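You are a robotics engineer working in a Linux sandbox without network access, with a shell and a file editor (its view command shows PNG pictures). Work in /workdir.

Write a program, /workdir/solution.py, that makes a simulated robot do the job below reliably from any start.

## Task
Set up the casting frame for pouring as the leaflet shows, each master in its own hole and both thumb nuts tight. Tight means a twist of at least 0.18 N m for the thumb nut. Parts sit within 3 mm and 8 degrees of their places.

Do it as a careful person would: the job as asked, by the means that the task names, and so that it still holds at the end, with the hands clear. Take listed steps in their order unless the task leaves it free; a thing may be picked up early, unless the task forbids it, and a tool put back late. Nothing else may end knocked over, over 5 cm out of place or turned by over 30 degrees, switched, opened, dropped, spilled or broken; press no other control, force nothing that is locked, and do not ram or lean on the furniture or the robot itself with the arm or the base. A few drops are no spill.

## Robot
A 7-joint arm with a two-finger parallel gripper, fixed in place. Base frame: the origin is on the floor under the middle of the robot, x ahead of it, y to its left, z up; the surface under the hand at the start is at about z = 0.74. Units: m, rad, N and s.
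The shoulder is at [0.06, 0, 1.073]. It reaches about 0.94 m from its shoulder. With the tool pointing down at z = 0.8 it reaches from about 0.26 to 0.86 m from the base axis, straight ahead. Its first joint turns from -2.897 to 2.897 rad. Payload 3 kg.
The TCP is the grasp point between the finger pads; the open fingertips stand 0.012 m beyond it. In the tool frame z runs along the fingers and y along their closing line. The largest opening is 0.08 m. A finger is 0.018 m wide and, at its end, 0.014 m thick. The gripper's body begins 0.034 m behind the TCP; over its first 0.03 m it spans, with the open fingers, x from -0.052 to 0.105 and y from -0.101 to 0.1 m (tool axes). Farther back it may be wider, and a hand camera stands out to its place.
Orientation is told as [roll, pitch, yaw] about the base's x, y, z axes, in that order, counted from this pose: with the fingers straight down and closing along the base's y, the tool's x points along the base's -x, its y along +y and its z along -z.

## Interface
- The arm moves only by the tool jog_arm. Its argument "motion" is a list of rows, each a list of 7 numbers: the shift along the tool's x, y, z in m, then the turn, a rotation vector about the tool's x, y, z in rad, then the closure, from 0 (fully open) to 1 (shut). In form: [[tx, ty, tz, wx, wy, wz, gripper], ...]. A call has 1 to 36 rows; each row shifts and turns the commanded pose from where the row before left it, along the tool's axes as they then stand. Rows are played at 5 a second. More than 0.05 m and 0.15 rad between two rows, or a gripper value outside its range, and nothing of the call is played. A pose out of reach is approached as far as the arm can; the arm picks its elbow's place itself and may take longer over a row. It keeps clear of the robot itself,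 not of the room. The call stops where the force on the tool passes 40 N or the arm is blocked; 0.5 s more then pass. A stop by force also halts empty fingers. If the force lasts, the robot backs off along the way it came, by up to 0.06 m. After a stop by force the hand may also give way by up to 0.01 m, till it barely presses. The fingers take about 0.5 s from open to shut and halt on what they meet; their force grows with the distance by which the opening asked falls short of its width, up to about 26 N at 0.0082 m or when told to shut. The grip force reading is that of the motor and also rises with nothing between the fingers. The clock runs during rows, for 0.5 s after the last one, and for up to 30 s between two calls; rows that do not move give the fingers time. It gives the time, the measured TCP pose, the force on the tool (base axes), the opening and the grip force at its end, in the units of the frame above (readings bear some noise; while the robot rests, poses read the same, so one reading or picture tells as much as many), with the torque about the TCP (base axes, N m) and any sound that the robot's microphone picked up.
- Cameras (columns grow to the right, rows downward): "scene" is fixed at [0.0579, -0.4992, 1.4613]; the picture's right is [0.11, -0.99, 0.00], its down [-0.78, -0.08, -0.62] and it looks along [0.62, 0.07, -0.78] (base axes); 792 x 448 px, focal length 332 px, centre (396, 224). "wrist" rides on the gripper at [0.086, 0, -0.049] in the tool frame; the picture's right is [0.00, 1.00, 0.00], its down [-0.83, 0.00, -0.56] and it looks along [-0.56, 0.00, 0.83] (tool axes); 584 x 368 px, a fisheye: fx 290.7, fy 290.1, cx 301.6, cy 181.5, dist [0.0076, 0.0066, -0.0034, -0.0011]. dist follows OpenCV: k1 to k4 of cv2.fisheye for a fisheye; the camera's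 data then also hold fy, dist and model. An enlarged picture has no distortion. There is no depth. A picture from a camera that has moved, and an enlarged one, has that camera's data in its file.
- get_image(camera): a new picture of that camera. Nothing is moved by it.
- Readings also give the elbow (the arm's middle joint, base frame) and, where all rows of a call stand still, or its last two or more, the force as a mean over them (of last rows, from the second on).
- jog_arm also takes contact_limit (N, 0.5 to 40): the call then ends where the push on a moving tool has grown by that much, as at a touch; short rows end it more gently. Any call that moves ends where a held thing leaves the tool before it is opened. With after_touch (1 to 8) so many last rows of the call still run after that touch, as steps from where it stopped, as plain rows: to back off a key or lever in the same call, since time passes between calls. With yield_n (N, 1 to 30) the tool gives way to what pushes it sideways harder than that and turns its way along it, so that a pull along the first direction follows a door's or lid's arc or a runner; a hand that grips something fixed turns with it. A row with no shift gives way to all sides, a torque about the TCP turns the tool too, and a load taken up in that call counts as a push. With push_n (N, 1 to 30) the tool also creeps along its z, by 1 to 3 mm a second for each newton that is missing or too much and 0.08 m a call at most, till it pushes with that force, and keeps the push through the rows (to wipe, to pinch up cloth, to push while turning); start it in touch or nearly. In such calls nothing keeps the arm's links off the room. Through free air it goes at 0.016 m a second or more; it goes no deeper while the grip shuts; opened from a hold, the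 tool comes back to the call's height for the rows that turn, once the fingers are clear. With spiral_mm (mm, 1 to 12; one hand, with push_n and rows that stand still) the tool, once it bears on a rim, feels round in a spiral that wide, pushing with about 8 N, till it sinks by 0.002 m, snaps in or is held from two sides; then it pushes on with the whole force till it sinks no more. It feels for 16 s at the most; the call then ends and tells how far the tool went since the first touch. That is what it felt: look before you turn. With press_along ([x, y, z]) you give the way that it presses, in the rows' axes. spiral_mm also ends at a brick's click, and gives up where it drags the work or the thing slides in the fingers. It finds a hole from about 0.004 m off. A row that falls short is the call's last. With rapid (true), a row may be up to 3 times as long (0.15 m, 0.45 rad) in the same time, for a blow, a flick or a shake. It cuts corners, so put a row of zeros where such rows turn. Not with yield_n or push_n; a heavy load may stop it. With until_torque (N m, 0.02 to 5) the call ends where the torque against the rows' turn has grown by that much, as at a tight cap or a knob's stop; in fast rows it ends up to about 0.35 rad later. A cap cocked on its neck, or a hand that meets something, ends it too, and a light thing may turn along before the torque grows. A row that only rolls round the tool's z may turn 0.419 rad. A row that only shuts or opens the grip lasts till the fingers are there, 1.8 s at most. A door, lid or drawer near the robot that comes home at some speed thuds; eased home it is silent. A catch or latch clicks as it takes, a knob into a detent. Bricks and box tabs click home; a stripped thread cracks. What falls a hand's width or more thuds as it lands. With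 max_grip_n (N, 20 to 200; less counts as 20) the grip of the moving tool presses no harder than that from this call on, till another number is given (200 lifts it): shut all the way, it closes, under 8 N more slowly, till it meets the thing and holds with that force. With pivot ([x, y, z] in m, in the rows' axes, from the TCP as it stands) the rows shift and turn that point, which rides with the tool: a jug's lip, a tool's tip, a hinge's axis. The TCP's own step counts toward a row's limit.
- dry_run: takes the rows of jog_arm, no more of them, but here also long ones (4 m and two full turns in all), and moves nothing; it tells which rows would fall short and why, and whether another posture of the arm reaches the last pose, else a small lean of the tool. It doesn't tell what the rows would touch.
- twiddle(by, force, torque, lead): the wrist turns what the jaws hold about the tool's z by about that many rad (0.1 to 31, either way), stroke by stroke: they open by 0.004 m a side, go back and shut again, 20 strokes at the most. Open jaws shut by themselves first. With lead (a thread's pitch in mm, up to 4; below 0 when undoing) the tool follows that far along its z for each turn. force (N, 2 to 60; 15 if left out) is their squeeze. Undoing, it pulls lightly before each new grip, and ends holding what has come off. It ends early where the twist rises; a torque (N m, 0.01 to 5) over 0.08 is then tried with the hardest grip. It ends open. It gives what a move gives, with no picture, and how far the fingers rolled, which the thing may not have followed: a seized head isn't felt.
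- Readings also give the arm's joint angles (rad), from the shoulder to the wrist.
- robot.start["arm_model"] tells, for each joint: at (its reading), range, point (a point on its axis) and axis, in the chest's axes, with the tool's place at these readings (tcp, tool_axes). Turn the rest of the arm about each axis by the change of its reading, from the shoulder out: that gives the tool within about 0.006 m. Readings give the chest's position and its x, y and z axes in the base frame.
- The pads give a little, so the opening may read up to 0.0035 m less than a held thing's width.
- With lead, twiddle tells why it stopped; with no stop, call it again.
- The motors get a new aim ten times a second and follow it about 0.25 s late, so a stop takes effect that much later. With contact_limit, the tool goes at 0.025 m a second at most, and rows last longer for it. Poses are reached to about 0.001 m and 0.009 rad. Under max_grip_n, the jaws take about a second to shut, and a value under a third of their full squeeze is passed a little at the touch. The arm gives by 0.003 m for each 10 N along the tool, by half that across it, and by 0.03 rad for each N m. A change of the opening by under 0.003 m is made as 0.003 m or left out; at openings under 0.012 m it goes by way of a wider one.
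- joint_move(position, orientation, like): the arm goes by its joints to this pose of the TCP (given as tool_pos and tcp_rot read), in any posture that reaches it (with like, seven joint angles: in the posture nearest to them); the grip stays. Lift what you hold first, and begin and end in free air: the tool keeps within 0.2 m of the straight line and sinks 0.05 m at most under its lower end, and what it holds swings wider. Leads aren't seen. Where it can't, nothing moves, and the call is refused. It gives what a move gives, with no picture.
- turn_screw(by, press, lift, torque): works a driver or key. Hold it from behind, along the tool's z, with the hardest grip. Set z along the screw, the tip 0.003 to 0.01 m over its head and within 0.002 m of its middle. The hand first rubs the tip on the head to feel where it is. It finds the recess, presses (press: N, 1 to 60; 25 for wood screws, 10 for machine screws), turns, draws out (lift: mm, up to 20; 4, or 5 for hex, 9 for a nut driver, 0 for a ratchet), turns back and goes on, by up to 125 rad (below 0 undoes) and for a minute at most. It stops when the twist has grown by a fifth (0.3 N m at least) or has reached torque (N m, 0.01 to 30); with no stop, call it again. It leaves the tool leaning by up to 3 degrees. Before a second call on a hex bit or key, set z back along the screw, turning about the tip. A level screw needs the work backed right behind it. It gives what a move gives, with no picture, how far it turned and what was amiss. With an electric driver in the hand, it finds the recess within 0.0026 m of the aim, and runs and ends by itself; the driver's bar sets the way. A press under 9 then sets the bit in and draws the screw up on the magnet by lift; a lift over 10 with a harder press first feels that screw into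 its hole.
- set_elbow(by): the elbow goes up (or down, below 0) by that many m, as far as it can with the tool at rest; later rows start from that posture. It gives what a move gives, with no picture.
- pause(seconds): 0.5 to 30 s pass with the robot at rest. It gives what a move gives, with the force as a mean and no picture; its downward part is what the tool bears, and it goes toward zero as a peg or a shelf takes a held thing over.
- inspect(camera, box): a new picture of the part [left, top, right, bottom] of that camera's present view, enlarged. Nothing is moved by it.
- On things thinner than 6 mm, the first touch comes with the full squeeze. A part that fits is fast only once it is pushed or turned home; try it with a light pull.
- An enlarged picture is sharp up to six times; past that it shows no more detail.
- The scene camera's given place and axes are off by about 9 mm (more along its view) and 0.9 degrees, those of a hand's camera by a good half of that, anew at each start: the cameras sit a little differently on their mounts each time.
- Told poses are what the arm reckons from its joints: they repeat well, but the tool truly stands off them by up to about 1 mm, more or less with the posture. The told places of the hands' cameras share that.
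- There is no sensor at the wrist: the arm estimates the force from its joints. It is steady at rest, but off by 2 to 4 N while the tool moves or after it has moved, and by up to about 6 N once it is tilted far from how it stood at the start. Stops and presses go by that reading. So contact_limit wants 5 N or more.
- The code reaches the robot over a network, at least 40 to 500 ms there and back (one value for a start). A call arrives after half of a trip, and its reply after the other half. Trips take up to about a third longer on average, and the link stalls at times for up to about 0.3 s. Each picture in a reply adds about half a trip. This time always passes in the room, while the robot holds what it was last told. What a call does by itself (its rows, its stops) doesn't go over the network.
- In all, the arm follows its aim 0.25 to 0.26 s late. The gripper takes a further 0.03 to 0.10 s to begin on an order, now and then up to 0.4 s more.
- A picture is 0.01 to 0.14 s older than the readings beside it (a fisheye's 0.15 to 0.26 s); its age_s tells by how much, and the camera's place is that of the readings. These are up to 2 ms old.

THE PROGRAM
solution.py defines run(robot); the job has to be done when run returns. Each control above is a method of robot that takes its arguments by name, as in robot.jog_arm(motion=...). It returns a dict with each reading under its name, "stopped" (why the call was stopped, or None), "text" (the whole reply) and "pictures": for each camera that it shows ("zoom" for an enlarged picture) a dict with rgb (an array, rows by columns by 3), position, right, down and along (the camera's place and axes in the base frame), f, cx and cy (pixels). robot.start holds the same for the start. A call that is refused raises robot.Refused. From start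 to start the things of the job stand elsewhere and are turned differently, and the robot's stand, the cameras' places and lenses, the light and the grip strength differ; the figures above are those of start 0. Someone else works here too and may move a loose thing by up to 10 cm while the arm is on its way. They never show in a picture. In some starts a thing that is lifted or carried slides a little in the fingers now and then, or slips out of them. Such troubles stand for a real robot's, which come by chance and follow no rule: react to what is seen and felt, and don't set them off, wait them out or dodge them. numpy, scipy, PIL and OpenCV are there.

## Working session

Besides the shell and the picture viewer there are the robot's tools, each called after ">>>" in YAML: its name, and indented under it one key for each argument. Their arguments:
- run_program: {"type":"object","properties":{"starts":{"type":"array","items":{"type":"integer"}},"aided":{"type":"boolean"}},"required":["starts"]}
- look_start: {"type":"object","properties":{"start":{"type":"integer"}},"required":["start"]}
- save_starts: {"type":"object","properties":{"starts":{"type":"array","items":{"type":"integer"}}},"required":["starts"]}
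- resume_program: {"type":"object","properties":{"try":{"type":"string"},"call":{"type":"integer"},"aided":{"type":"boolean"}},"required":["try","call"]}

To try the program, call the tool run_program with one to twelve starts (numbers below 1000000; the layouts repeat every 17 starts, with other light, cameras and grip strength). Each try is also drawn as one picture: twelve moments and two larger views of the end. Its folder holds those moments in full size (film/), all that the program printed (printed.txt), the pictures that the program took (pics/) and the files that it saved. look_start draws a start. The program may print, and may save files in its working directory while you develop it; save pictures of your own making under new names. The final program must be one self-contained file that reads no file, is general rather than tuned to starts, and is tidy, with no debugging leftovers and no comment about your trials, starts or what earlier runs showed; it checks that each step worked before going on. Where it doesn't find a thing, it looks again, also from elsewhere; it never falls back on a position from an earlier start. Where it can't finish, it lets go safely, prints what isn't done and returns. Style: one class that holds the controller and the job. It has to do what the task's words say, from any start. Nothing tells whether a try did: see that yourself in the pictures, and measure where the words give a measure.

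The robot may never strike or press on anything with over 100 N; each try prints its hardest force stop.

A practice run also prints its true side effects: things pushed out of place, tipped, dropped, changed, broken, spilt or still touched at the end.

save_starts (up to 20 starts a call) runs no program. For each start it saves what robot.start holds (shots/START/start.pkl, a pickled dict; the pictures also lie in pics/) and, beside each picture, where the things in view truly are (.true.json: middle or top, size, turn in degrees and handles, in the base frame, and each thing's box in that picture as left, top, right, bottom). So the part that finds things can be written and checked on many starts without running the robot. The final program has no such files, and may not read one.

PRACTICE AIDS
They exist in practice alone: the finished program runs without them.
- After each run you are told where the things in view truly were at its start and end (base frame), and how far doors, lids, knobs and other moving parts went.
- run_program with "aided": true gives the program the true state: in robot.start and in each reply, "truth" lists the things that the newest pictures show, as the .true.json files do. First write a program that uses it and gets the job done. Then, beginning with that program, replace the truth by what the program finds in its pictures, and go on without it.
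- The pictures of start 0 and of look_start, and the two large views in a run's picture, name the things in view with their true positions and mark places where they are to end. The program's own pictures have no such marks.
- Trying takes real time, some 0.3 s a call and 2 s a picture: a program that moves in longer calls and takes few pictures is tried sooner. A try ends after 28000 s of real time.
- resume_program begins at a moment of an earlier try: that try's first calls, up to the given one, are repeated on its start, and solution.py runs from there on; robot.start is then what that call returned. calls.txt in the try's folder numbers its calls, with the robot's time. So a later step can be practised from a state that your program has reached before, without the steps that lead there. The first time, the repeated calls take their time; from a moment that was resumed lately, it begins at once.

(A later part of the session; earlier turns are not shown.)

```bash
cd /workdir && cat src/e_survey.py
```

```text
    # ---- Finding things

    def votes(self, views, height, names):
        """For each colour, the share of the pictures that show it over each cell of the map, at this height."""
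        points = GRID + (self.table + height) * UP
        hits = {name: np.zeros(GRID.shape[:2], np.float32) for name in {*names, "wood", "grey"}}
        for view in views:
            near = norm(points - self.camera(view)[:3, 3]) < 0.6
            pixels = self.project(view, points[near])
            for name in hits:
                hits[name][near] += self.look_up(self.colour(view, name) > self.hand_cover(view), pixels, 0)
        plain = hits["wood"] + hits["grey"] + 0.6
        return {name: hits[name] / (plain + hits[name] * (name not in ("wood", "grey", "white"))) for name in hits}

    @staticmethod
    def spots(template, yaws, count, apart=0.016):
        """The best places for a template, which is a list of maps, each with a weight and a rectangle in mm."""
        size = int(max(np.hypot(max(-x0, x1), max(-y0, y1)) for _, _, x0, x1, y0, y1 in template) * MM / CELL) + 1
        offsets = np.stack(np.meshgrid(*[np.arange(-size, size + 1) * CELL / MM] * 2, [0]), -1)[:, :, 0]
        best, best_yaw = np.full(GRID.shape[:2], -np.inf), np.zeros(GRID.shape[:2])
        for yaw in np.radians(yaws):
            x, y, _ = np.moveaxis(carry(upright((0, 0, 0), -yaw), offsets), -1, 0)
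            score = 0
            for votes, weight, x0, x1, y0, y1 in template:
                kernel = np.clip(np.minimum.reduce([x - x0, x1 - x, y - y0, y1 - y]) * MM / CELL + 0.5, 0, 1)
                score = score + cv2.filter2D(votes, -1, weight * kernel / kernel.sum(), borderType=cv2.BORDER_CONSTANT)
            best_yaw[score > best], best = yaw, np.maximum(score, best)
        found = []
        for _ in range(count):
            cell = np.unravel_index(best.argmax(), best.shape)
            found.append((best[cell], upright(GRID[cell], best_yaw[cell])))
            local = carry(inverse(found[-1][1]), GRID)
            best[(np.abs(local[..., 0]) < max(apart, template[0][3] * MM)) & (np.abs(local[..., 1]) < apart)] = -np.inf
        return found

    def showing(self, views, point, count=4):
        """The nearest of these pictures in which the hand leaves the point free."""
        views = [view for view in views if not self.look_up(self.hand_cover(view), self.project(view, point), 1)]
        return sorted(views, key=lambda view: norm(self.camera(view)[:3, 3] - point))[:count]

    def plate_spots(self, views, yaws):
        """Poses at which the maps show a rectangle of the plate's size with a red label."""
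        votes = self.votes(views, PLATE_TOP, ["label"])
        template = [(votes["grey"], 1, -122, 122, -70, 70), (votes["wood"], -1, -122, 122, -70, 70),
                    (votes["label"], 1, -24, 24, -66, -54), (votes["wood"], 0.5, -145, 145, -95, 95)]
        return [shifted(spot, self.table * UP) for score, spot in self.spots(template, yaws, 3, 0.05) if score > 0.4]

    def spot_plate(self, views):
        """Takes the plate to be the first spot whose edges and label the pictures confirm. Tells whether there is one."""
        for spot in self.plate_spots(views, range(0, 360, 4)):
            for view in self.showing(views, spot[:3, 3], 2):
                plate, agreement, _ = self.fit_plate([view], spot, (9, 9, 9, 1.5, 1.5, 5))
                if agreement > 0.5 and self.filling(LABEL, [view], [self.hand_cover(view)], plate) > 0.4:
                    self.plate = upright((*plate[:2, 3], self.table), yaw_of(plate))
                    return True
        return False

    def follow_plate(self, views):
        """Finds the plate again, where it was or where it has been moved to."""
        before = self.plate
        if not self.track_plate(self.showing(views, before[:3, 3], 3)):
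            for spot in self.plate_spots(views, np.degrees(yaw_of(before)) + np.arange(-60, 61, 4)):
                self.move_plate(spot)
                if self.track_plate(self.showing(views, spot[:3, 3], 3)):
                    return
            self.move_plate(before)

    def spot_leaflet(self, views, wood, grey):
        wood = np.where((np.abs(carry(inverse(self.plate), GRID)[..., :2]) < [0.125, 0.075]).all(-1), 0.8, wood).astype(np.float32)
        template = [(wood, -1, -205, 205, 4, 60), (wood, 1, -210, 210, -24, -4), (grey, 0.5, -205, 205, 4, 30),
                    (wood, 0.5, 220, 250, -10, 40), (wood, 0.5, -250, -220, -10, 40)]
        bearing = np.degrees(polar(self.plate[:3, 3])[0])
        (score, spot), = self.spots(template, bearing - 90 + np.arange(-70, 70, 2), 1)
        if score > 0.8:
            spot = shifted(spot, self.table * UP)
            views = self.showing(views, spot[:3, 3])
            self.leaflet = self.fit(LEAFLET, views, [self.hand_cover(view) for view in views], spot, (9, 9, 0.1, 0.1, 0.1, 3))[0]

    def candidates(self, shape, votes):
        """Poses at which the maps suggest a part of this sort."""
        def poses(template, yaws, count, height=0):
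            return [shifted(spot, (self.table + height * MM) * UP) for score, spot in self.spots(template, yaws, count) if score > 0.2]

        maps = {height: layer[shape.colour] * self.in_workspace(GRID) for height, layer in votes.items()}
        half, yaws = shape.radius / MM, range(0, 180, 3)
        if shape.family == "wall":
            if cv2.erode(maps[0] * maps[10], np.ones((9, 9))).max() > 0.5:
                for spot in poses([(maps[10], 1, -half, half, -36, 36), (maps[10], -1, -half - 30, half + 30, -66, 66)], yaws, 2, 3):
                    yield spot @ pose(turn=(np.pi / 2, 0, 0)) @ pose(-shape.middle)
            filled = (maps[22] + maps[34] + 2 * maps[72]) / 4
            yield from poses([(filled, 1, -half, half, -3, 3), (filled, -0.5, -half - 30, half + 30, -16, 16)], yaws, 7, 6)
        elif shape.family == "bar":
            on_frame = maps[90] * (norm((GRID - self.plate[:3, 3])[..., :2]) < 0.16)
            for dark, count, height in (maps[10], 6, 0), (on_frame, 1, 81):
                yield from poses([(dark, 1, -half, half, -9, 9), (dark, -1, -150, 150, -30, 30)], yaws, count, height)
        else:
            filled = np.maximum.reduce([maps[10], maps[22], maps[34]])
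            yield from poses([(filled, 1, -6, 6, -6, 6), (filled, -1, -34, 34, -34, 34)], [0], 14)

    def in_workspace(self, points):
        """Whether points are near enough to the robot, and not on or behind the leaflet."""
        near = norm((points - SHOULDER)[..., :2]) < 0.97
        if self.leaflet is None:
            return near
        x, y, _ = np.moveaxis(carry(inverse(self.leaflet), points), -1, 0)
        return near & ((np.abs(x) > 0.21) | (y < 0))

    def is_vacant(self, point):
        """Whether a part that is still to be found could have its middle here."""
        known = [(part.kind, carry(inverse(part.pose), point)) for part in self.parts if part.pose is not None]
        return self.in_workspace(point) and all(
            norm(local - shape.middle) > 13 * MM and norm(local - shape.skin).min() > 5 * MM for shape, local in known)

    def spot_parts(self, views):
        """Maps the table and gives each part that is not in place the pose that suits the pictures."""
        names = {part.kind.colour for part in self.parts}
        votes = {height: self.votes(views, height * MM, names) for height in (0, 10, 16, 22, 34, 72, 90)}
        self.bare = cv2.morphologyEx(np.uint8(votes[0]["wood"] > 0.6), cv2.MORPH_CLOSE, np.ones((3, 3)))
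        grey = cv2.morphologyEx(np.uint8(votes[16]["grey"] > 0.55), cv2.MORPH_CLOSE, np.ones((3, 3)))
        self.raised = grey & cv2.dilate(cv2.erode(grey, np.ones((9, 9))), np.ones((13, 13)))
        self.spot_leaflet(views, votes[0]["wood"], votes[0]["grey"])
        loose = [part for part in self.parts if not part.done]
        last_seen = [(part.name, part.pose) for part in loose if part.pose is not None]
        for part in loose:
            part.pose = None
        for name in sorted({part.name for part in loose}, key=lambda name: (-KINDS[name].radius, name)):
            shape, wanted = KINDS[name], [part for part in loose if part.name == name]
            fits = []
            expected = [self.plate @ part.place for part in wanted if part.tried] + [seen for sort, seen in last_seen if sort == name]
            for spot in chain(expected, self.candidates(shape, votes)):
                point = carry(spot, shape.middle)
                shown = self.showing(views, point)
                if len(shown) > 1 and self.is_vacant(point) and all(
                        norm(carry(placed, shape.middle) - point) > 25 * MM for placed, score in fits if score > 0.6):
                    placed, score = self.fit_anew(shape, shown, point, [spot])
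                    misled = any(norm((placed - missed)[:3, 3]) < 20 * MM for part in wanted for missed in part.missed)
                    fits.append((placed, min(score, 0.41) if misled else score))
                if sum(score > 0.65 for _, score in fits) == len(wanted):
                    break
            self.assign(wanted, fits)

    def assign(self, wanted, fits):
        """Hands the best fits to the wanted parts of one sort; a fit at a part's own place goes to that part."""
        for placed, score in sorted(fits, key=lambda fit: -fit[1]):
            if wanted and score > 0.4 and self.is_vacant(carry(placed, wanted[0].kind.middle)):
                at_place = [norm((self.plate @ part.place - placed)[:3, 3]) < 15 * MM for part in wanted]
                wanted.pop(int(np.argmax(at_place))).pose = placed

    def find_plate(self):
        """Sweeps the table till the plate shows, then measures it and the camera's mount from several sides."""
        for bearing in 0, 0.6, -0.6, 0.3, -0.3, 1.1, -1.1, 1.6, -1.6:
            views = []
            for distance, lean in SURVEY_RINGS[:2 if abs(bearing) < 1 else 1]:
                self.travel(from_course([bearing, distance, self.table + 0.24, 0, lean, 0]))
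                views.append(self.snap())
            self.balance(views)
            if self.spot_plate(views):
                middle = carry(self.plate, PLATE_TOP * UP)
                views = []
                for side, lean in (-1.5, 0.15), (-0.7, 0.5), (0, -0.15), (0.7, 0.3), (1.6, 0.1), (2.6, 0.45):
                    views += self.look_from([self.viewpoint(middle, 0.27, side * share, lean) for share in (1, 0.7, 0.4)], middle, 0.14)
                if self.calibrate(views):
                    return
                self.mount, self.plate = np.eye(4), None
        raise Unfinished("the plate was not found")

    def survey(self):
        """Looks the table over, from other places each time, till all parts are found."""
        if self.bare is None:
            self.find_plate()
        views = []
        for shift, wide in (0, 1), (0.17, 1.1), (-0.17, 1.25):
            centre = polar(self.plate[:3, 3])[0] + shift
            for way, (distance, lean) in zip((0.36, -0.3), SURVEY_RINGS):
                for bearing in centre + wide * way * np.arange(-2, 3):
                    self.travel(from_course([bearing, distance + 0.2 * shift, self.table + 0.23, 0, lean, 2 * shift]))
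                    views.append(self.snap())
            self.balance(views)
            self.follow_plate(views)
            self.spot_parts(views)
            if all(part.pose is not None for part in self.parts):
                return

    def move_plate(self, plate):
        for part in self.parts:
            if part.done:
                part.pose = plate @ inverse(self.plate) @ part.pose
        self.plate = plate

    def track_plate(self, views):
        """Follows the plate's small moves, by its edges or by the walls that hide them. Tells whether it was seen."""
        if not views:
            return False
        boxed = [part for part in self.parts if part.done and part.kind.family in ("master", "wall")]
        walls = [part for part in boxed if part.kind.family == "wall"]
        if len(walls) < 3:
            plate, agreement, _ = self.fit_plate(views, self.plate)
        else:
            frame = SimpleNamespace(colour="teal or orange", sunk=20 * MM,
                                    pieces=[carry(wall.place, piece) for wall in walls for piece in wall.kind.pieces])
            plate, agreement = self.fit(frame, views, [self.cover(view, None, *boxed) for view in views], self.plate, LEVEL)
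        if agreement > 0.4:
            self.move_plate(upright((*plate[:2, 3], self.table), yaw_of(plate)))
        return agreement > 0.4

    @staticmethod
    def viewpoint(point, distance, side, lean):
        """The tool pose from which the camera looks at a point."""
        tool = upright((0, 0, 0), polar(point)[0] + side) @ pose(turn=(0, lean, 0)) @ FINGERS_DOWN
        camera = tool @ CAMERA
        return shifted(tool, point - distance * camera[:3, 2] - camera[:3, 3])

    def look_from(self, tools, point, radius, subject=None):
        """A list with one enlarged picture, from the first of these poses that is free and has a clear view."""
        tools = np.array(tools)
        relief = self.relief(point, subject)
        costs = self.hindrance(shifted(tools, -20 * MM * UP), np.full(len(tools), 0.08), relief)
        costs[~self.postures(tools)[1] | (tools[:, 2, 3] < self.table + 0.135)] = np.inf
        if subject is not None:
            sight = point + np.linspace(0.06, 0.7, 60)[:, None] * ((tools @ CAMERA)[:, None, :3, 3] - point)
            costs += 3 * (self.clearance(sight, relief)[0] < 0)
        if not np.isfinite(costs).any():
            return []
        self.travel(tools[np.argmin(costs + 0.01 * np.arange(len(tools)))])
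        return [self.snap(point, radius)]

    def close_ups(self, point, radius, subject):
        """Enlarged pictures of a point from the left, the front and the right."""
        views = []
        oblique = (1.0, 0.1), (1.4, 0.3), (0.8, -0.1), (1.0, 0.45), (0.6, -0.3), (0.4, -0.5)
        choices = [oblique, [(0, lean) for lean in (-0.25, 0, 0.3, -0.45, -0.6)], [(-side, lean) for side, lean in oblique]]
        for choice in choices[::1 if to_course(self.tool())[5] > 0 else -1]:
            tools = [self.viewpoint(point, distance, *way) for way in choice for distance in (0.24, 0.3)]
            views += self.look_from(tools, point, radius, subject)
        return views

    def locate(self, part):
        """Measures a part from close by."""
        shape = part.kind
        point = carry(part.pose, shape.middle)
        views = self.close_ups(point, shape.radius + 25 * MM, part)
        if len(views) < 2:
            raise Setback(f"the {part.name} can't be seen from two sides")
        place = self.plate @ part.place
        expected = [part.pose, place] if norm((place - part.pose)[:3, 3]) < 15 * MM else [part.pose]
        placed, score = self.fit_anew(shape, views, point, expected, part)
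        if score < 0.5:
            part.missed.append(part.pose)
            raise Setback(f"the {part.name} is not where it was")
        part.pose = placed
```

```bash
cd /workdir && cat src/f_plan.py
```

```text
    # ---- Planning grasps

    def relief(self, centre, without=None, margins=(2, 6)):
        """Height maps in mm cells of all that stands around a point, widened by a tight and by a roomy margin."""
        origin = np.r_[centre[:2] - 0.25, 0]
        heights = np.full((500, 500), self.table, np.float32)
        if self.raised is not None:
            cells = (origin[:2] + np.stack(np.meshgrid(np.arange(500), np.arange(500)), -1) * MM - GRID[0, 0, :2]) / CELL
            heights += PLATE_TOP * self.look_up(self.raised, cells, 0)
        things = [(part.pose, part.kind.skin) for part in self.parts if part is not without and part is not self.held]
        for placed, points in [*things, (self.plate, PLATE_SKIN), (self.leaflet, LEAFLET.skin)]:
            if placed is not None:
                points = carry(placed, points)
                cells = np.round((points - origin)[:, :2] / MM).astype(int)
                inside = ((cells >= 0) & (cells < 500)).all(1)
                np.maximum.at(heights, (cells[inside, 1], cells[inside, 0]), points[inside, 2].astype(np.float32))
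        return origin, [cv2.dilate(heights, cv2.getStructuringElement(cv2.MORPH_ELLIPSE, (2 * margin + 1,) * 2))
                        for margin in margins]

    def clearance(self, points, relief):
        """How high the lowest of each row of points is over the tight and over the roomy map."""
        origin, maps = relief
        columns, rows = np.moveaxis(np.clip(np.round((points - origin)[..., :2] / MM), 0, 499).astype(int), -1, 0)
        return [(points[..., 2] - heights[rows, columns]).min(-1) for heights in maps]

    def hindrance(self, tools, openings, relief):
        """For hands that come straight down to these poses: 0 with room to spare, more if tight, infinite if they hit."""
        costs = np.zeros(len(tools))
        for first in range(0, len(tools), 200):
            some = slice(first, first + 200)
            points = (HAND + openings[some, None, None] * HAND_TRAVEL) @ tools[some, :3, :3].transpose(0, 2, 1) + tools[some, None, :3, 3]
            tight, roomy = self.clearance(points, relief)
            body = self.clearance(points[:, -len(BODY):], relief)[1]
            squeeze = np.interp(roomy / MM, (0, 1.2, 4), (1.2, 0.4, 0)) + np.interp(body / MM, (2, 9), (0.8, 0))
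            costs[some] = np.where((tight > 1.2 * MM) & (body > 2 * MM), squeeze, np.inf)
        return costs

    def effort(self, tools, openings, relief):
        """The hindrance of these tool poses, with a cost for lean and for postures near the arm's limits."""
        costs = self.hindrance(tools, openings, relief)
        free = np.flatnonzero(np.isfinite(costs) & (tools[:, 2, 2] < 0.1))
        costs[np.setdiff1d(np.arange(len(tools)), free)] = np.inf
        if len(free):
            angles, reached = self.postures(tools[free])
            _, _, axes, points = self.links(angles)
            for aside in -0.06, 0, 0.06:
                reached &= self.clearance(WRIST + (points + aside * axes)[:, 5:6], relief)[1] > 0
            strain = 0.25 * np.abs(angles[:, 6] + 0.3) + 2 * np.maximum(0, 1.0 - angles[:, 3]) + np.arccos(-tools[free, 2, 2].clip(-1, 1))
            costs[free] += np.where(reached, strain, np.inf)
        return costs

    @staticmethod
    def grasp(contact, yaw, pitch, depth, width, cost, lean=0.0, aside=0.0):
        """A grasp in a part's frame that meets the contact point this far beyond and beside the TCP."""
        tool = upright(contact, yaw) @ pose(turn=(0, pitch, 0)) @ pose(turn=(lean, 0, 0)) @ FINGERS_DOWN @ pose((aside, 0, -depth))
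        return SimpleNamespace(tool=tool, contact=np.array(contact), width=width, cost=cost + abs(pitch) + 100 * abs(aside))

    @staticmethod
    def bulges(points):
        """Where pads that close along y would meet a figure squarely: the middle, the width and a cost for each place."""
        found = []
        for level in np.arange(52, 6, -1.5) * MM:
            band = points[np.abs(points[:, 2] - level) < 4 * MM]
            if len(band) < 30:
                continue
            sinkings = [(side * band[:, 1]).max() - side * band[:, 1] for side in (1, -1)]
            left, right = (band[sinking < 0.3 * MM].mean(0) for sinking in sinkings)
            small, large = sorted((sinking < MM).sum() for sinking in sinkings)
            contact, width, skew = (left + right) / 2, left[1] - right[1], norm((left - right)[[0, 2]])
            if width > 10 * MM and skew < 0.3 * width and abs(contact[2] - level) < 2 * MM:
                doubtful = skew > 0.25 * width or large > 2.5 * small
                found.append((contact, width, 6 * skew / width + 6 * MM / width + 4 / small + 3 * doubtful))
        found.sort(key=lambda bulge: bulge[2] > 3)
        distinct = []
        for bulge in found:
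            if all(abs(bulge[0][2] - other[0][2]) > 2.5 * MM for other in distinct):
                distinct.append(bulge)
        return distinct

    @staticmethod
    def fits_between(shape, grasp):
        """Whether nothing of a small part meets the fingers before the grasp's contact points do, or meets the palm."""
        x, y, z = carry(inverse(grasp.tool), shape.skin).T
        between = (np.abs(x) < 10 * MM) & (z < 12.5 * MM)
        return z.min() > -31 * MM and (np.abs(y) - 5 * MM * (z < -7 * MM))[between].max() < grasp.width / 2 + 0.6 * MM

    def figure_grasps(self, shape, yaws, pitches, asides, depths):
        """Grasps whose pads meet a master or a nut at two opposite bulges and nowhere else."""
        grasps = []
        for yaw in np.radians(yaws):
            bulges = self.bulges(carry(upright((0, 0, 0), -yaw * bool(shape.turns)), shape.skin))
            grasps += [self.grasp(carry(upright((0, 0, 0), yaw), contact), yaw, np.radians(pitch), depth * MM, width,
                                  cost + 0.06 * abs(depth - 3), aside=aside * MM)
                       for (contact, width, cost), pitch, aside, depth in product(bulges, pitches, asides, depths)]
        return [grasp for grasp in grasps if self.fits_between(shape, grasp)]

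    def wall_grasps(self, shape):
        """Grasps by the faces at the top, and, for a wall that lies flat, by the long edges."""
        top, ways = 2 * shape.middle[2], (0, np.pi)
        choices = product(np.arange(-54, 55, 9) * MM, ways, np.radians(PITCHES), (0, 4 * MM), (0, -0.06, 0.06))
        return ([self.grasp((x, 0, top - 4 * MM), yaw, pitch, depth, 6 * MM, 25 * abs(x) + 100 * depth + 3 * abs(pitch) + 40 * abs(lean), lean)
                 for x, yaw, pitch, depth, lean in choices]
                + [self.grasp((x * MM, 0, top / 2), yaw, 0, 10.4 * MM, top, abs(x) / 30, lean)
                   for x, yaw, lean in product((0, -15, 15, -30, 30), ways, (-np.pi / 2, np.pi / 2))])

    def grasps(self, part):
        """The grasps for a part. For a small one that lies, they are those whose closing line is about level."""
        shape = part.kind
        level = round(np.degrees(np.arctan2(*part.pose[2, 1::-1]))) if shape.small and tilt_of(part.pose) > 0.5 else None
        if (part.name, level) not in self.known_grasps:
            if shape.family == "wall":
                grasps = self.wall_grasps(shape)
            elif shape.family == "bar":
                choices = product(np.arange(-45, 46, 15) * MM, (0, np.pi), np.radians(PITCHES[:7]), (7.5 * MM, 10 * MM))
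                grasps = [self.grasp((x, 0, 6 * MM), yaw, pitch, depth, 20 * MM, 40 * abs(x) + 100 * depth) for x, yaw, pitch, depth in choices]
            elif level is None:
                grasps = self.figure_grasps(shape, range(0, 360, 15), PITCHES, (0,), (2, 5, 7.5, 9))
            else:
                grasps = [grasp for side in (1, -1) for grasp in self.figure_grasps(
                    shape, level + 90 - 90 * side + np.array([0, -7, 7]), side * np.arange(20, 161, 7), (0, -5.5, 5.5), (3, 7.5, 9.5))]
            self.known_grasps[part.name, level] = grasps
        return self.known_grasps[part.name, level]

    def parking_spots(self, part):
        """Bare places on the table, within easy reach, the roomiest and nearest first."""
        bare = self.bare.copy()
        for other in self.parts:
            if other.pose is not None and other is not self.held:
                columns, rows = np.round((carry(other.pose, other.kind.skin) - GRID[0, 0])[:, :2].T / CELL).astype(int)
                bare[rows.clip(0, len(bare) - 1), columns.clip(0, bare.shape[1] - 1)] = 0
        room = cv2.distanceTransform(bare, cv2.DIST_L2, 5) * CELL
        distance = norm(GRID - SHOULDER)
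        merit = np.minimum(room, 0.13) - 0.06 * norm((GRID - part.pose[:3, 3])[..., :2]) - 0.5 * np.maximum(np.abs(distance - 0.58) - 0.1, 0)
        merit[(room < 35 * MM) | (distance < 0.36) | (distance > 0.76)] = -np.inf
        spots = []
        while len(spots) < 8 and np.isfinite(merit).any():
            spots.append(GRID[np.unravel_index(merit.argmax(), merit.shape)])
            merit[norm(GRID - spots[-1]) < 0.08] = -np.inf
        return spots

    def parking_poses(self, part, attitude):
        """For each parking spot, the poses in which a part would rest there in this attitude, turned all useful ways."""
        shape = part.kind
        attitude = pose(turn=turn_of(attitude)) @ pose(-shape.middle)
        lift = self.table - carry(attitude, shape.corners)[:, 2].min()
        for spot in self.parking_spots(part):
            poses = np.array([upright(spot + lift * UP, yaw) @ attitude for yaw in np.arange(24) * np.pi / 12])
            relief = self.relief(spot, part)
            points = np.array([carry(placed, shape.skin[::7]) for placed in poses])
            free = (self.clearance(points, relief)[1] > -MM) & self.look_up(self.bare, (points - GRID[0, 0])[..., :2] / CELL, 0).all(1)
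            if free.any() and tilt_of(attitude) > 0.5:
                counts = self.righting_grasps(part, poses, relief) * free
                free &= counts >= 0.8 * counts.max()
            if free.any():
                yield poses[free], relief

    def righting_grasps(self, part, poses, relief):
        """For each pose of a part on its side, how many grasps from towards its top the arm could make."""
        grasps = [grasp for grasp in self.grasps(part) if grasp.tool[2, 2] < -0.3 and carry(poses[0] @ grasp.tool, HAND[::9])[:, 2].min() > self.table]
        grasps = grasps[::len(grasps) // 60 + 1]
        if not grasps:
            return np.zeros(len(poses))
        tools = np.array([placed @ grasp.tool for placed in poses for grasp in grasps])
        costs = self.effort(tools, np.tile([grasp.width + RELEASE for grasp in grasps], len(poses)), relief)
        return np.isfinite(costs).reshape(len(poses), -1).sum(1)

    def best_pairing(self, grasps, costs, goals, relief):
        """The cheapest grasp and goal with which the hand has room at the goal, or None."""
        order = np.argsort(costs)[:np.isfinite(costs).sum()]
        batch = max(1, 500 // len(goals))
        for first in range(0, len(order), batch):
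            some = order[first:first + batch]
            tools = np.array([goal @ grasps[index].tool for index in some for goal in goals])
            openings = np.repeat([grasps[index].width + RELEASE for index in some], len(goals))
            totals = self.effort(tools, openings, relief).reshape(len(some), -1) + costs[some, None]
            if np.isfinite(totals).any():
                row, column = np.unravel_index(totals.argmin(), totals.shape)
                return grasps[some[row]], goals[column]
        return None

    def grasp_costs(self, part):
        """What each grasp costs where the part is now; those like one that was tried before cost more."""
        grasps = self.grasps(part)
        tools, widths = np.array([grasp.tool for grasp in grasps]), np.array([grasp.width for grasp in grasps])
        costs = self.effort(part.pose @ tools, widths + RELEASE + MM, self.relief(part.pose[:3, 3])) + [grasp.cost for grasp in grasps]
        for tried in part.tried:
            near = norm(np.array([grasp.contact for grasp in grasps]) - tried.contact) < 3 * MM
            costs += 0.4 * (near & (np.abs(tools[:, :3, 1] @ tried.tool[:3, 1]) > 0.93))
        return costs

    def plan_placing(self, part, costs):
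        """A grasp that suits both where the part is and its place in the frame, with that place; or None."""
        shape, grasps, place = part.kind, self.grasps(part), self.plate @ part.place
        twins = np.array([place @ upright((0, 0, 0), spin) for spin in np.linspace(0, 2 * np.pi, shape.turns or 24, endpoint=False)])
        steep = np.array([-grasp.tool[2, 2] for grasp in grasps]) > (0.99 if shape.family == "nut" else 0.8)
        return self.best_pairing(grasps, np.where(steep, costs, np.inf), twins, self.relief(place[:3, 3], part))

    def rests(self, part):
        """The attitudes in which a part may be set down, best first, each with the swivel between the pads that it takes."""
        axis = part.pose[:3, 2]
        yield np.eye(4), 0
        if part.kind.small:
            yield from ((np.eye(4), swivel) for swivel in np.radians([12, 24, 35]))
        if part.kind.family == "wall" and abs(part.pose[2, 1]) > 0.7:
            yield pose(turn=(0, np.pi / 2, 0)), 0
        if part.kind.small and tilt_of(part.pose) > 1.85:
            hinge = np.cross(axis + 1e-3 * part.pose[:3, 0], UP)
            yield pose(turn=hinge / norm(hinge) * (tilt_of(part.pose) - 1.72)) @ part.pose, 0
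        yield part.pose, 0

    def swivelled(self, grasp, angle):
        """What becomes of a grasp when the part's top swivels towards the hand by this angle."""
        turn = -np.sign(grasp.tool[2, 0]) * angle * grasp.tool[:3, 1]
        return SimpleNamespace(tool=about(grasp.contact, turn) @ grasp.tool, width=grasp.width, first=grasp)

    def plan_parking(self, part, grasps, costs):
        """A grasp and the pose at a roomy spot in which the part is to meet the table; or None."""
        grasps, costs = [grasp for grasp, cost in zip(grasps, costs) if np.isfinite(cost)], costs[np.isfinite(costs)]
        for attitude, swivel in self.rests(part):
            ends = [self.swivelled(grasp, swivel) for grasp in grasps]
            allowed = [carry(pose(turn=turn_of(attitude)), -end.tool[:3, 2])[2] > -0.1
                       and (swivel == 0 or self.fits_between(part.kind, end)) for end in ends]
            for poses, relief in islice(self.parking_poses(part, attitude), 4 * any(allowed)):
                pairing = self.best_pairing(ends, np.where(allowed, costs, np.inf), poses, relief)
                if pairing:
                    end, goal = pairing
                    return end.first, goal @ end.tool @ inverse(end.first.tool)
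        return None

    def free_run(self, points, way, relief, longest):
        """How far these points of a thing on the table can slide this way before they meet something."""
        runs = np.arange(0, longest + MM, 2 * MM)
        blocked = self.clearance(points + runs[:, None, None] * way, relief)[0] < 0
        return runs[blocked.argmax() - 1] * (not blocked[0]) if blocked.any() else longest

    def plan_raking(self, bar):
        """A pose of the open hand behind a bar that lies too far off, and the pull that brings it nearer; or None."""
        side = np.sign(bar.pose[:2, 1] @ (bar.pose[:2, 3] - SHOULDER[:2]))
        hooks = [self.grasp((x, side * (15 + 9 * np.cos(pitch) + 9.5 * np.tan(abs(pitch))) * MM, (3 + 9 * np.sin(abs(pitch))) * MM),
                            yaw, pitch, 12 * MM, RAKE, 20 * abs(x))
                 for x, yaw, pitch in product(np.arange(-120, 121, 15) * MM, (-np.pi / 2, np.pi / 2), np.radians(PITCHES))]
        tools = np.array([bar.pose @ hook.tool for hook in hooks])
        costs = self.effort(tools, np.full(len(tools), RAKE), self.relief(bar.pose[:3, 3])) + [hook.cost for hook in hooks]
        way = -side * bar.pose[:3, 1] * [1, 1, 0]
        top = carry(bar.pose, block(np.arange(-119, 120, 2), (-side * 10,), (8,)))
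        run = self.free_run(top, way, self.relief(bar.pose[:3, 3], bar), 50 * MM)
        return (tools[costs.argmin()], (max(run, 20 * MM) + 5 * MM) * way) if np.isfinite(costs).any() else None
```

```bash
cd /workdir && cat src/g_job.py
```

```text
    # ---- Moving

    def move(self, path, **options):
        """A jog that must not be stopped."""
        stopped = self.jog(path, **options)
        self.check_hold()
        if stopped:
            raise Setback(f"the arm was stopped: {stopped}")

    def check_hold(self):
        if self.held is not None:
            part, part.pose = self.held, self.tool() @ self.in_hand
            if self.reading["width"] < 2.5 * MM:
                self.held = None
                raise Setback(f"the {part.name} slipped out of the fingers")

    def cruising_height(self, *tools):
        """The TCP's height at which the hand and its load, turned like these poses or as now, pass over studs and parts."""
        points = HAND if self.held is None else np.vstack([HAND, carry(self.in_hand, self.held.kind.corners)])
        hanging = max(-(points @ tool[2, :3]).min() for tool in (self.tool(), *tools))
        tops = [carry(part.pose, part.kind.corners)[:, 2].max() for part in self.parts if part.pose is not None and part is not self.held]
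        return max([self.table + STUD_TOP, *tops]) + 25 * MM + max(hanging, 30 * MM)

    def travel(self, goal):
        """Goes up, round the base and down to a pose in free air."""
        start, end = to_course(self.tool()), to_course(goal)
        courses = [start, start.copy(), end.copy(), end]
        height = self.cruising_height(*map(from_course, np.linspace(start, end, 9)))
        for course in courses[1:3]:
            course[2] = max(course[2], height)
        if abs(end[0] - start[0]) > 0.12 or abs(end[5] - start[5]) > 0.3:
            courses[2:2] = [np.minimum(course, [9, 0.72 - 0.2 * np.sin(max(course[4], 0)), 9, 9, 9, 9]) for course in courses[1:3]]
        path = []
        for a, b in zip(courses, courses[1:]):
            length = abs(b[0] - a[0]) * max(a[1], b[1]) + norm((b - a)[1:3])
            count = int(np.ceil(max(length, (abs(b[5] - a[5] + b[0] - a[0]) + norm((b - a)[3:5])) / 3.2) / 0.04))
            path += [from_course(a + (b - a) * (index + 1) / count) for index in range(count)]
        self.move(path, rest=2)
        for remedy in "jog", "joints", "jog":
            miss = inverse(goal) @ self.tool()
            if norm(miss[:3, 3]) < 4 * MM and norm(turn_of(miss)) < 0.03:
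                break
            if remedy == "jog":
                self.move([goal], step=0.02, rest=2)
            else:
                self.change_posture(goal)

    def change_posture(self, goal):
        """Reaches a pose by the joints, high over the table, in the usual posture."""
        high = shifted(goal, max(0, self.cruising_height(goal) + 0.05 - goal[2, 3]) * UP)
        self.jog([shifted(self.tool(), max(0, high[2, 3] - self.tool()[2, 3]) * UP)])
        try:
            self.reading = self.robot.joint_move(
                position=high[:3, 3].tolist(), like=self.postures([high])[0][0].tolist(),
                orientation=Rotation.from_matrix((high @ FINGERS_DOWN)[:3, :3]).as_euler("xyz").tolist())
        except self.robot.Refused:
            raise Setback("a pose is out of the arm's reach") from None

    def lower(self, goal, limit=8):
        """Comes straight down to a pose, mending its line on the way. Tells whether it touched something."""
        for height, step in (25 * MM, 10 * MM), (7 * MM, 4 * MM), (2 * MM, 2 * MM), (0, 1 * MM):
            above = self.tool()[2, 3] - goal[2, 3]
            if above > height + MM or height == 0:
                path = [shifted(goal, max(height, above - 3 * MM) * UP), shifted(goal, height * UP)]
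                stopped = self.jog(path, step=step, contact_limit=limit)
                self.check_hold()
                if stopped:
                    return True
        return False

    def rise(self, by):
        self.move([shifted(self.tool(), by * UP)], step=0.012)

    def withdraw(self):
        self.rise(max(0, self.cruising_height() - self.tool()[2, 3]))

    # ---- Handling

    def open_around(self, tool, width):
        """Opens the fingers beyond a width, as far as there is room at this pose."""
        openings = np.minimum(width + np.array([22, 16, 12, 8]) * MM, 0.08)
        costs = self.hindrance(np.array([tool] * len(openings)), openings, self.relief(tool[:3, 3]))
        self.set_opening(openings[costs.argmin() if np.isfinite(costs).any() else -1])

    def pick(self, part, grasp):
        """Checks from just above that the part is still there, grips it and lifts it."""
        shape, tool = part.kind, part.pose @ grasp.tool
        self.open_around(tool, grasp.width)
        top = carry(part.pose, shape.corners)[:, 2].max()
        self.travel(shifted(tool, (top + 45 * MM - tool[2, 3]) * UP))
        point = carry(part.pose, shape.middle)
        view = self.snap(point, shape.radius + 15 * MM)
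        placed, score = self.fit(shape, [view], [self.cover(view, point, part)], part.pose, (0.7, 0.7, 0.1, 0.1, 0.1, 0.5), coarse=(3,))
        if score < 0.3:
            raise Setback(f"the {part.name} has been moved")
        if self.lower(placed @ grasp.tool) and (self.tool() - placed @ grasp.tool)[2, 3] > 2 * MM:
            raise Setback(f"the hand met something on its way to the {part.name}")
        part.tried.append(grasp)
        self.set_opening(0, max_grip_n=GRIP)
        self.jog([], rest=2)
        if abs(self.reading["width"] + MM - grasp.width) > 4 * MM:
            self.set_opening(max(self.reading["width"], grasp.width) + RELEASE)
            raise Setback(f"the fingers missed the {part.name}")
        self.held, self.contact, self.tight = part, grasp.contact, False
        self.in_hand = self.gripped = self.settled(shape, inverse(self.tool()) @ placed)
        stopped = self.jog([shifted(self.tool(), 16 * MM * UP)], step=4 * MM, contact_limit=25)
        self.check_hold()
        if stopped:
            self.release()
            raise Setback(f"the {part.name} does not come free")

    def settled(self, shape, in_hand):
        """A part's pose in the hand once the pads have centred it and squared its flat faces."""
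        if not shape.small:
            across = in_hand[:3, np.abs(in_hand[1, :3]).argmax()]
            in_hand = about(carry(in_hand, self.contact), np.cross(across, [0, np.sign(across[1]), 0])) @ in_hand
        return shifted(in_hand, [0, -carry(in_hand, self.contact)[1], 0])

    def measure_held(self):
        """Measures how the part sits in the fingers: much as it was gripped, unless it has plainly slid."""
        part, shape = self.held, self.held.kind
        point = carry(self.tool() @ self.in_hand, shape.middle)
        view = self.snap(point, shape.radius + 12 * MM) if shape.small else self.snap()
        cover, gripped = self.cover(view, point, part), view.tool @ self.gripped
        if shape.small and self.share_in_view(view, cover, part) < 0.5 * self.share_in_view(view, self.hand_cover(view), part):
            return
        frame = view.tool @ pose(carry(self.gripped, self.contact))
        firm, loose = IN_HAND_SPREADS[shape.small]
        placed, score = self.fit(shape, [view], [cover], gripped, firm, frame, coarse=())
        for drop in (0, 6 * MM) if score < 0.85 else ():
            slid, better = self.fit(shape, [view], [cover], shifted(gripped, -drop * UP), loose, frame)
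            if better > score + 0.1:
                placed, score = slid, better - 0.08
                self.gripped = inverse(view.tool) @ slid
        if shape.small and score < 0.35:
            raise Setback(f"the {part.name} does not sit in the fingers as it should")
        self.in_hand, part.pose = inverse(view.tool) @ placed, placed

    def release(self):
        self.held.pose, self.held = self.tool() @ self.in_hand, None
        self.open_around(self.tool(), self.reading["width"])
        self.jog([], rest=1)
        self.withdraw()

    def holding_pose(self, goal):
        """The tool's pose for the held part at a goal."""
        shape = self.held.kind
        return (goal if shape.turns else self.nearest_twin(shape, goal, self.tool() @ self.in_hand)) @ inverse(self.in_hand)

    def has_room(self, tool):
        """Whether the hand, as wide open as its load lets it be, fits at this pose."""
        relief = self.relief(tool[:3, 3], margins=(1, 1))
        return np.isfinite(self.effort(shifted(tool, 2 * MM * UP)[None], np.array([self.reading["width"] + 4 * MM]), relief)[0])

    def set_down(self, goal):
        """Puts the held part on the table."""
        self.travel(shifted(goal @ inverse(self.in_hand), 30 * MM * UP))
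        self.measure_held()
        tool = goal @ inverse(self.in_hand)
        if not self.has_room(tool):
            raise Setback(f"the hand has no room with the {self.held.name} as it is held")
        if not self.lower(shifted(tool, 3 * MM * UP)):
            self.jog([shifted(tool, -4 * MM * UP)], step=0.7 * MM, contact_limit=5)
        if self.held.kind.small and 0.1 < tilt_of(goal) < 0.7:
            self.stand_up()
        self.release()

    def stand_up(self):
        """Presses the held part, which leans, on the table and draws it upright: it swivels between the pads."""
        tool, corners = self.tool(), self.held.kind.corners
        angle = np.arctan2(tool[2, 0], tool[2, 2]) - np.arctan2(self.in_hand[0, 2], self.in_hand[2, 2])
        leaning = tool @ self.in_hand
        self.in_hand = about(carry(self.in_hand, self.contact), (0, angle, 0)) @ self.in_hand
        standing = tool @ self.in_hand
        draw = (leaning - standing)[:3, 3]
        draw[2] = carry(leaning, corners)[:, 2].min() - carry(standing, corners)[:, 2].min()
        pressed = shifted(tool, -PRESS * UP)
        self.move([pressed, shifted(pressed, draw), shifted(tool, draw)], step=MM, rest=1)

    def insert(self, goal):
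        """Lines the held part up with the plate by sight and lowers it home, trying a little aside where it is stopped."""
        part, place = self.held, inverse(self.plate) @ goal
        entry, slack, push = INSERTIONS.get(part.name, INSERTIONS["master"])
        self.travel(shifted(goal @ inverse(self.in_hand), (max(entry, 40 * MM) + 25 * MM) * UP))
        self.measure_held()
        if not self.track_plate([self.snap(self.plate[:3, 3], 0.2)]):
            raise Setback("the plate is not where it was")
        if not self.has_room(self.holding_pose(self.plate @ place)):
            raise Setback(f"the hand has no room with the {part.name} as it is held")
        for aside in ASIDE:
            if self.lower(shifted(self.holding_pose(self.plate @ place), (entry + 5 * MM) * UP)):
                self.rise(8 * MM)
            self.measure_held()
            self.track_plate([self.snap(self.plate[:3, 3], 0.2)])
            tool = self.holding_pose(self.plate @ place)
            tool = shifted(tool, aside @ [np.cross(UP, tool[:3, 1]), tool[:3, 1] * [1, 1, 0]])
            if not self.lower(shifted(tool, (entry + MM) * UP), push):
                self.jog([shifted(tool, -3 * MM * UP)], step=1.2 * MM, contact_limit=push)
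                self.check_hold()
            if part.pose[2, 3] - (self.plate @ place)[2, 3] < slack:
                return
            self.rise((self.plate @ place)[2, 3] + entry + 9 * MM - part.pose[2, 3])
        raise Setback(f"the {part.name} does not go home")

    def sight_nut(self, nut):
        """Measures a nut on its stud. Gives the pose in which the upright hand, rolled as now, grips it."""
        view = self.snap(carry(nut.pose, nut.kind.middle), 30 * MM)
        placed, score = self.fit(nut.kind, [view], [self.hand_cover(view)], pose(nut.pose[:3, 3]), (1.5, 1.5, 2, 1, 1, 1), coarse=(4, 2))
        if score < 0.5:
            nut.done = False
            raise Setback("a thumb nut is not seen on its stud")
        nut.pose = placed
        return upright(placed[:3, 3] + 16 * MM * UP, yaw_of(view.tool @ FINGERS_DOWN)) @ FINGERS_DOWN

    def straddle(self, nut):
        """Brings the open fingers down round a nut on its stud."""
        self.withdraw()
        self.set_opening(0.048)
        self.travel(upright(nut.pose[:3, 3] + 45 * MM * UP, polar(nut.pose[:3, 3])[0]) @ FINGERS_DOWN)
        if self.lower(self.sight_nut(nut)):
            raise Setback("the hand met something on its way to a thumb nut")

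    def turn_nut(self, nut, by):
        """Turns the nut between the fingers down its stud. Tells whether its twist rose to the torque."""
        self.reading = self.robot.twiddle(by=float(by), force=15, torque=TIGHT, lead=LEAD / MM)
        stopped = self.reading["stopped"] or ""
        self.set_opening(0.048)
        if stopped and "twist" not in stopped:
            raise Setback(f"a thumb nut could not be turned: {stopped}")
        return bool(stopped)

    def run_down(self, nut):
        """Runs a nut to just over its seat: any further, and it would tip the bar while the other end is free."""
        self.straddle(nut)
        for _ in range(8):
            self.move([self.sight_nut(nut)], step=2 * MM, rest=1)
            gap = nut.pose[2, 3] - (self.plate @ nut.place)[2, 3]
            if gap < 1.6 * MM:
                return
            if self.turn_nut(nut, min(12, (gap - 1.2 * MM) / LEAD * 2 * np.pi)) and gap > 5 * MM:
                break
        raise Setback("a thumb nut does not run down its stud")

    def tighten_nuts(self):
        """Runs both nuts down, then turns them by turns till each stops at the torque."""
        nuts = [part for part in self.parts if part.kind.family == "nut"]
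        for nut in nuts:
            self.run_down(nut)
        firm = 0
        for nut in nuts * 9:
            self.straddle(nut)
            firm = firm + 1 if self.turn_nut(nut, 3) else 0
            if firm == 3:
                self.tight = True
                return self.withdraw()
        raise Setback("the thumb nuts do not get tight")

    def rake(self, tool, pull, opening):
        """Sets the fingers down at a pose and draws what stands before them along the table."""
        self.set_opening(opening)
        self.travel(shifted(tool, 60 * MM * UP))
        if self.lower(tool):
            raise Setback("the hand met something on its way down")
        self.jog([shifted(tool, pull)], step=4 * MM, contact_limit=25)
        self.move([shifted(self.tool(), -5 * MM * pull / norm(pull))], step=2 * MM)
        self.withdraw()

    # ---- The job

    def is_home(self, part):
        """Whether a part sits at its place; for a nut it is enough to be on its stud."""
        miss = inverse(self.nearest_twin(part.kind, self.plate @ part.place, part.pose)) @ part.pose
        x, y, z = carry(miss, part.kind.middle) - part.kind.middle
        aside, above, turned = (6, 12, 15) if part.kind.family == "nut" else (2.6, 2, 6)
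        return np.hypot(x, y) < aside * MM and -4 * MM < z < above * MM and norm(turn_of(miss)) < np.radians(turned)

    def empty_hand(self):
        """Lifts the hand clear, and sets what it holds down on the table."""
        self.jog([shifted(self.tool(), max(0, self.cruising_height() - self.tool()[2, 3]) * UP)], step=0.012)
        self.check_hold()
        if self.held is not None:
            grasp = SimpleNamespace(tool=inverse(self.in_hand), contact=self.contact, width=self.reading["width"] + 2 * MM)
            pairing = self.plan_parking(self.held, [grasp], np.zeros(1))
            if pairing is None:
                raise Unfinished(f"there is no room to set the {self.held.name} down")
            self.set_down(pairing[1])
        self.set_opening(0.08)

    def draw_plate_near(self):
        """Tows the plate a little by its near stud, if the far stud is beyond the upright hand's reach."""
        near, far = sorted(carry(self.plate, block((-106, 106), (0,), (84,))), key=lambda stud: polar(stud)[1])
        way = (near - far) / norm(near - far)
        if polar(far)[1] < UPRIGHT_REACH + 8 * MM:
            return
        rim = carry(self.plate, block(np.sign(way @ self.plate[:3, 0]) * np.array([134]), np.arange(-70, 71, 2), (8,)))
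        wanted = (polar(far)[1] - UPRIGHT_REACH) / max(-way @ heading(polar(far)[0]), 0.3)
        run = self.free_run(rim, way, self.relief(near), min(wanted, 40 * MM - self.plate_drawn))
        tool = upright(near - 22 * MM * way, np.arctan2(way[1], way[0])) @ FINGERS_DOWN
        tools = np.array([tool, tool @ upright((0, 0, 0), np.pi)])
        costs = self.effort(tools, np.zeros(2), self.relief(near))
        if run > 5 * MM and np.isfinite(costs).any():
            self.plate_drawn += run
            self.rake(tools[costs.argmin()], (run + 9 * MM) * way, 0)
            self.move_plate(shifted(self.plate, run * way))
            if not self.track_plate(self.close_ups(carry(self.plate, PLATE_TOP * UP), 0.14, None)):
                raise Setback("the plate is not where it was drawn to")

    def make_way(self, part, costs):
        """Parks a part for a new grasp, rakes the bar nearer, or parks a neighbour that is in the way."""
        if part.kind.family == "bar":
            raking = self.plan_raking(part)
            if raking:
                self.unsure = True
                return self.rake(*raking, RAKE)
        neighbours = [other for other in self.parts if other.kind.small and not other.done and other.pose is not None
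                      and other is not part and norm((other.pose - part.pose)[:3, 3]) < part.kind.radius + 0.08]
        for other in [part, *sorted(neighbours, key=lambda other: norm((other.pose - part.pose)[:3, 3]))]:
            if other is not part:
                self.locate(other)
            pairing = self.plan_parking(other, self.grasps(other), costs if other is part else self.grasp_costs(other))
            if pairing:
                self.pick(other, pairing[0])
                return self.set_down(pairing[1])
        raise Setback(f"there is no way to grasp the {part.name}")

    def advance(self, part):
        """Measures a part, and either finds it at its place or takes it one move further."""
        part.moves += 1
        if part.moves > MOST_MOVES:
            raise Unfinished(f"the {part.name} could not be put in its place")
        if part.pose is None:
            raise Setback(f"the {part.name} was not found")
        if part.step < 3:
            self.draw_plate_near()
        self.locate(part)
        part.done = self.is_home(part)
        if part.done:
            return
        costs = self.grasp_costs(part)
        pairing = self.plan_placing(part, costs)
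        if pairing is None:
            return self.make_way(part, costs)
        self.pick(part, pairing[0])
        self.insert(pairing[1])
        self.release()

    def review(self):
        """Looks the frame over and takes back as not done what is plainly in view but not at its place."""
        views = self.close_ups(carry(self.plate, 50 * MM * UP), 0.13, None)
        if not self.track_plate(views):
            raise Setback("the plate is not where it was")
        boxed = any(part.done and part.name == "short wall" for part in self.parts)
        for part in [part for part in self.parts if part.done and not (boxed and part.kind.family == "master")]:
            covers = [self.cover(view, carry(part.pose, part.kind.middle), part) for view in views]
            if sum(self.share_in_view(view, hidden, part) > 0.6 for view, hidden in zip(views, covers)) > 1:
                placed, score = self.fit(part.kind, views, covers, part.pose, (1.5, 1.5, 1.5, 2, 2, 2), coarse=(3,))
                part.pose = placed if score > 0.4 else part.pose
                part.done = score > 0.4 and self.is_home(part)

    def proceed(self):
        """Does what the job needs next. Tells whether the job is finished."""
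        if self.unsure:
            self.empty_hand()
            self.survey()
            self.unsure = False
        part = next((part for part in self.parts if not part.done), None)
        progress = len(STEPS) + self.tight if part is None else part.step
        if progress > self.reviewed:
            self.review()
            self.reviewed = progress
        elif part is not None:
            self.advance(part)
        elif not self.tight:
            self.tighten_nuts()
        else:
            return True
        return False

    def stand_clear(self):
        """Lets go of what is still held, on the table if there is room, and lifts the open hand."""
        try:
            self.empty_hand()
        except (Setback, Unfinished):
            if self.held is not None:
                self.jog([shifted(self.tool(), (self.table - self.tool()[2, 3]) * UP)], step=4 * MM, contact_limit=6)
                self.held = None
                self.set_opening(self.reading["width"] + RELEASE)
        self.jog([shifted(self.tool(), max(0, self.table + 0.22 - self.tool()[2, 3]) * UP)], step=0.012, rest=2)

    def work(self):
        try:
            for _ in range(MOST_SETBACKS):
                try:
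                    while not self.proceed():
                        pass
                    print("The casting frame is set up.")
                    break
                except Setback as setback:
                    print(f"Trying again: {setback}.")
                    self.unsure = True
            else:
                raise Unfinished("there were too many setbacks")
        except Unfinished as reason:
            left = [f"placing the {part.name}" for part in self.parts if not part.done] + ["tightening the nuts"] * (not self.tight)
            print(f"Stopped, since {reason}. Not done: {', '.join(left) or 'the last check'}.")
        self.stand_clear()


def run(robot):
    FrameSetter(robot).work()
```

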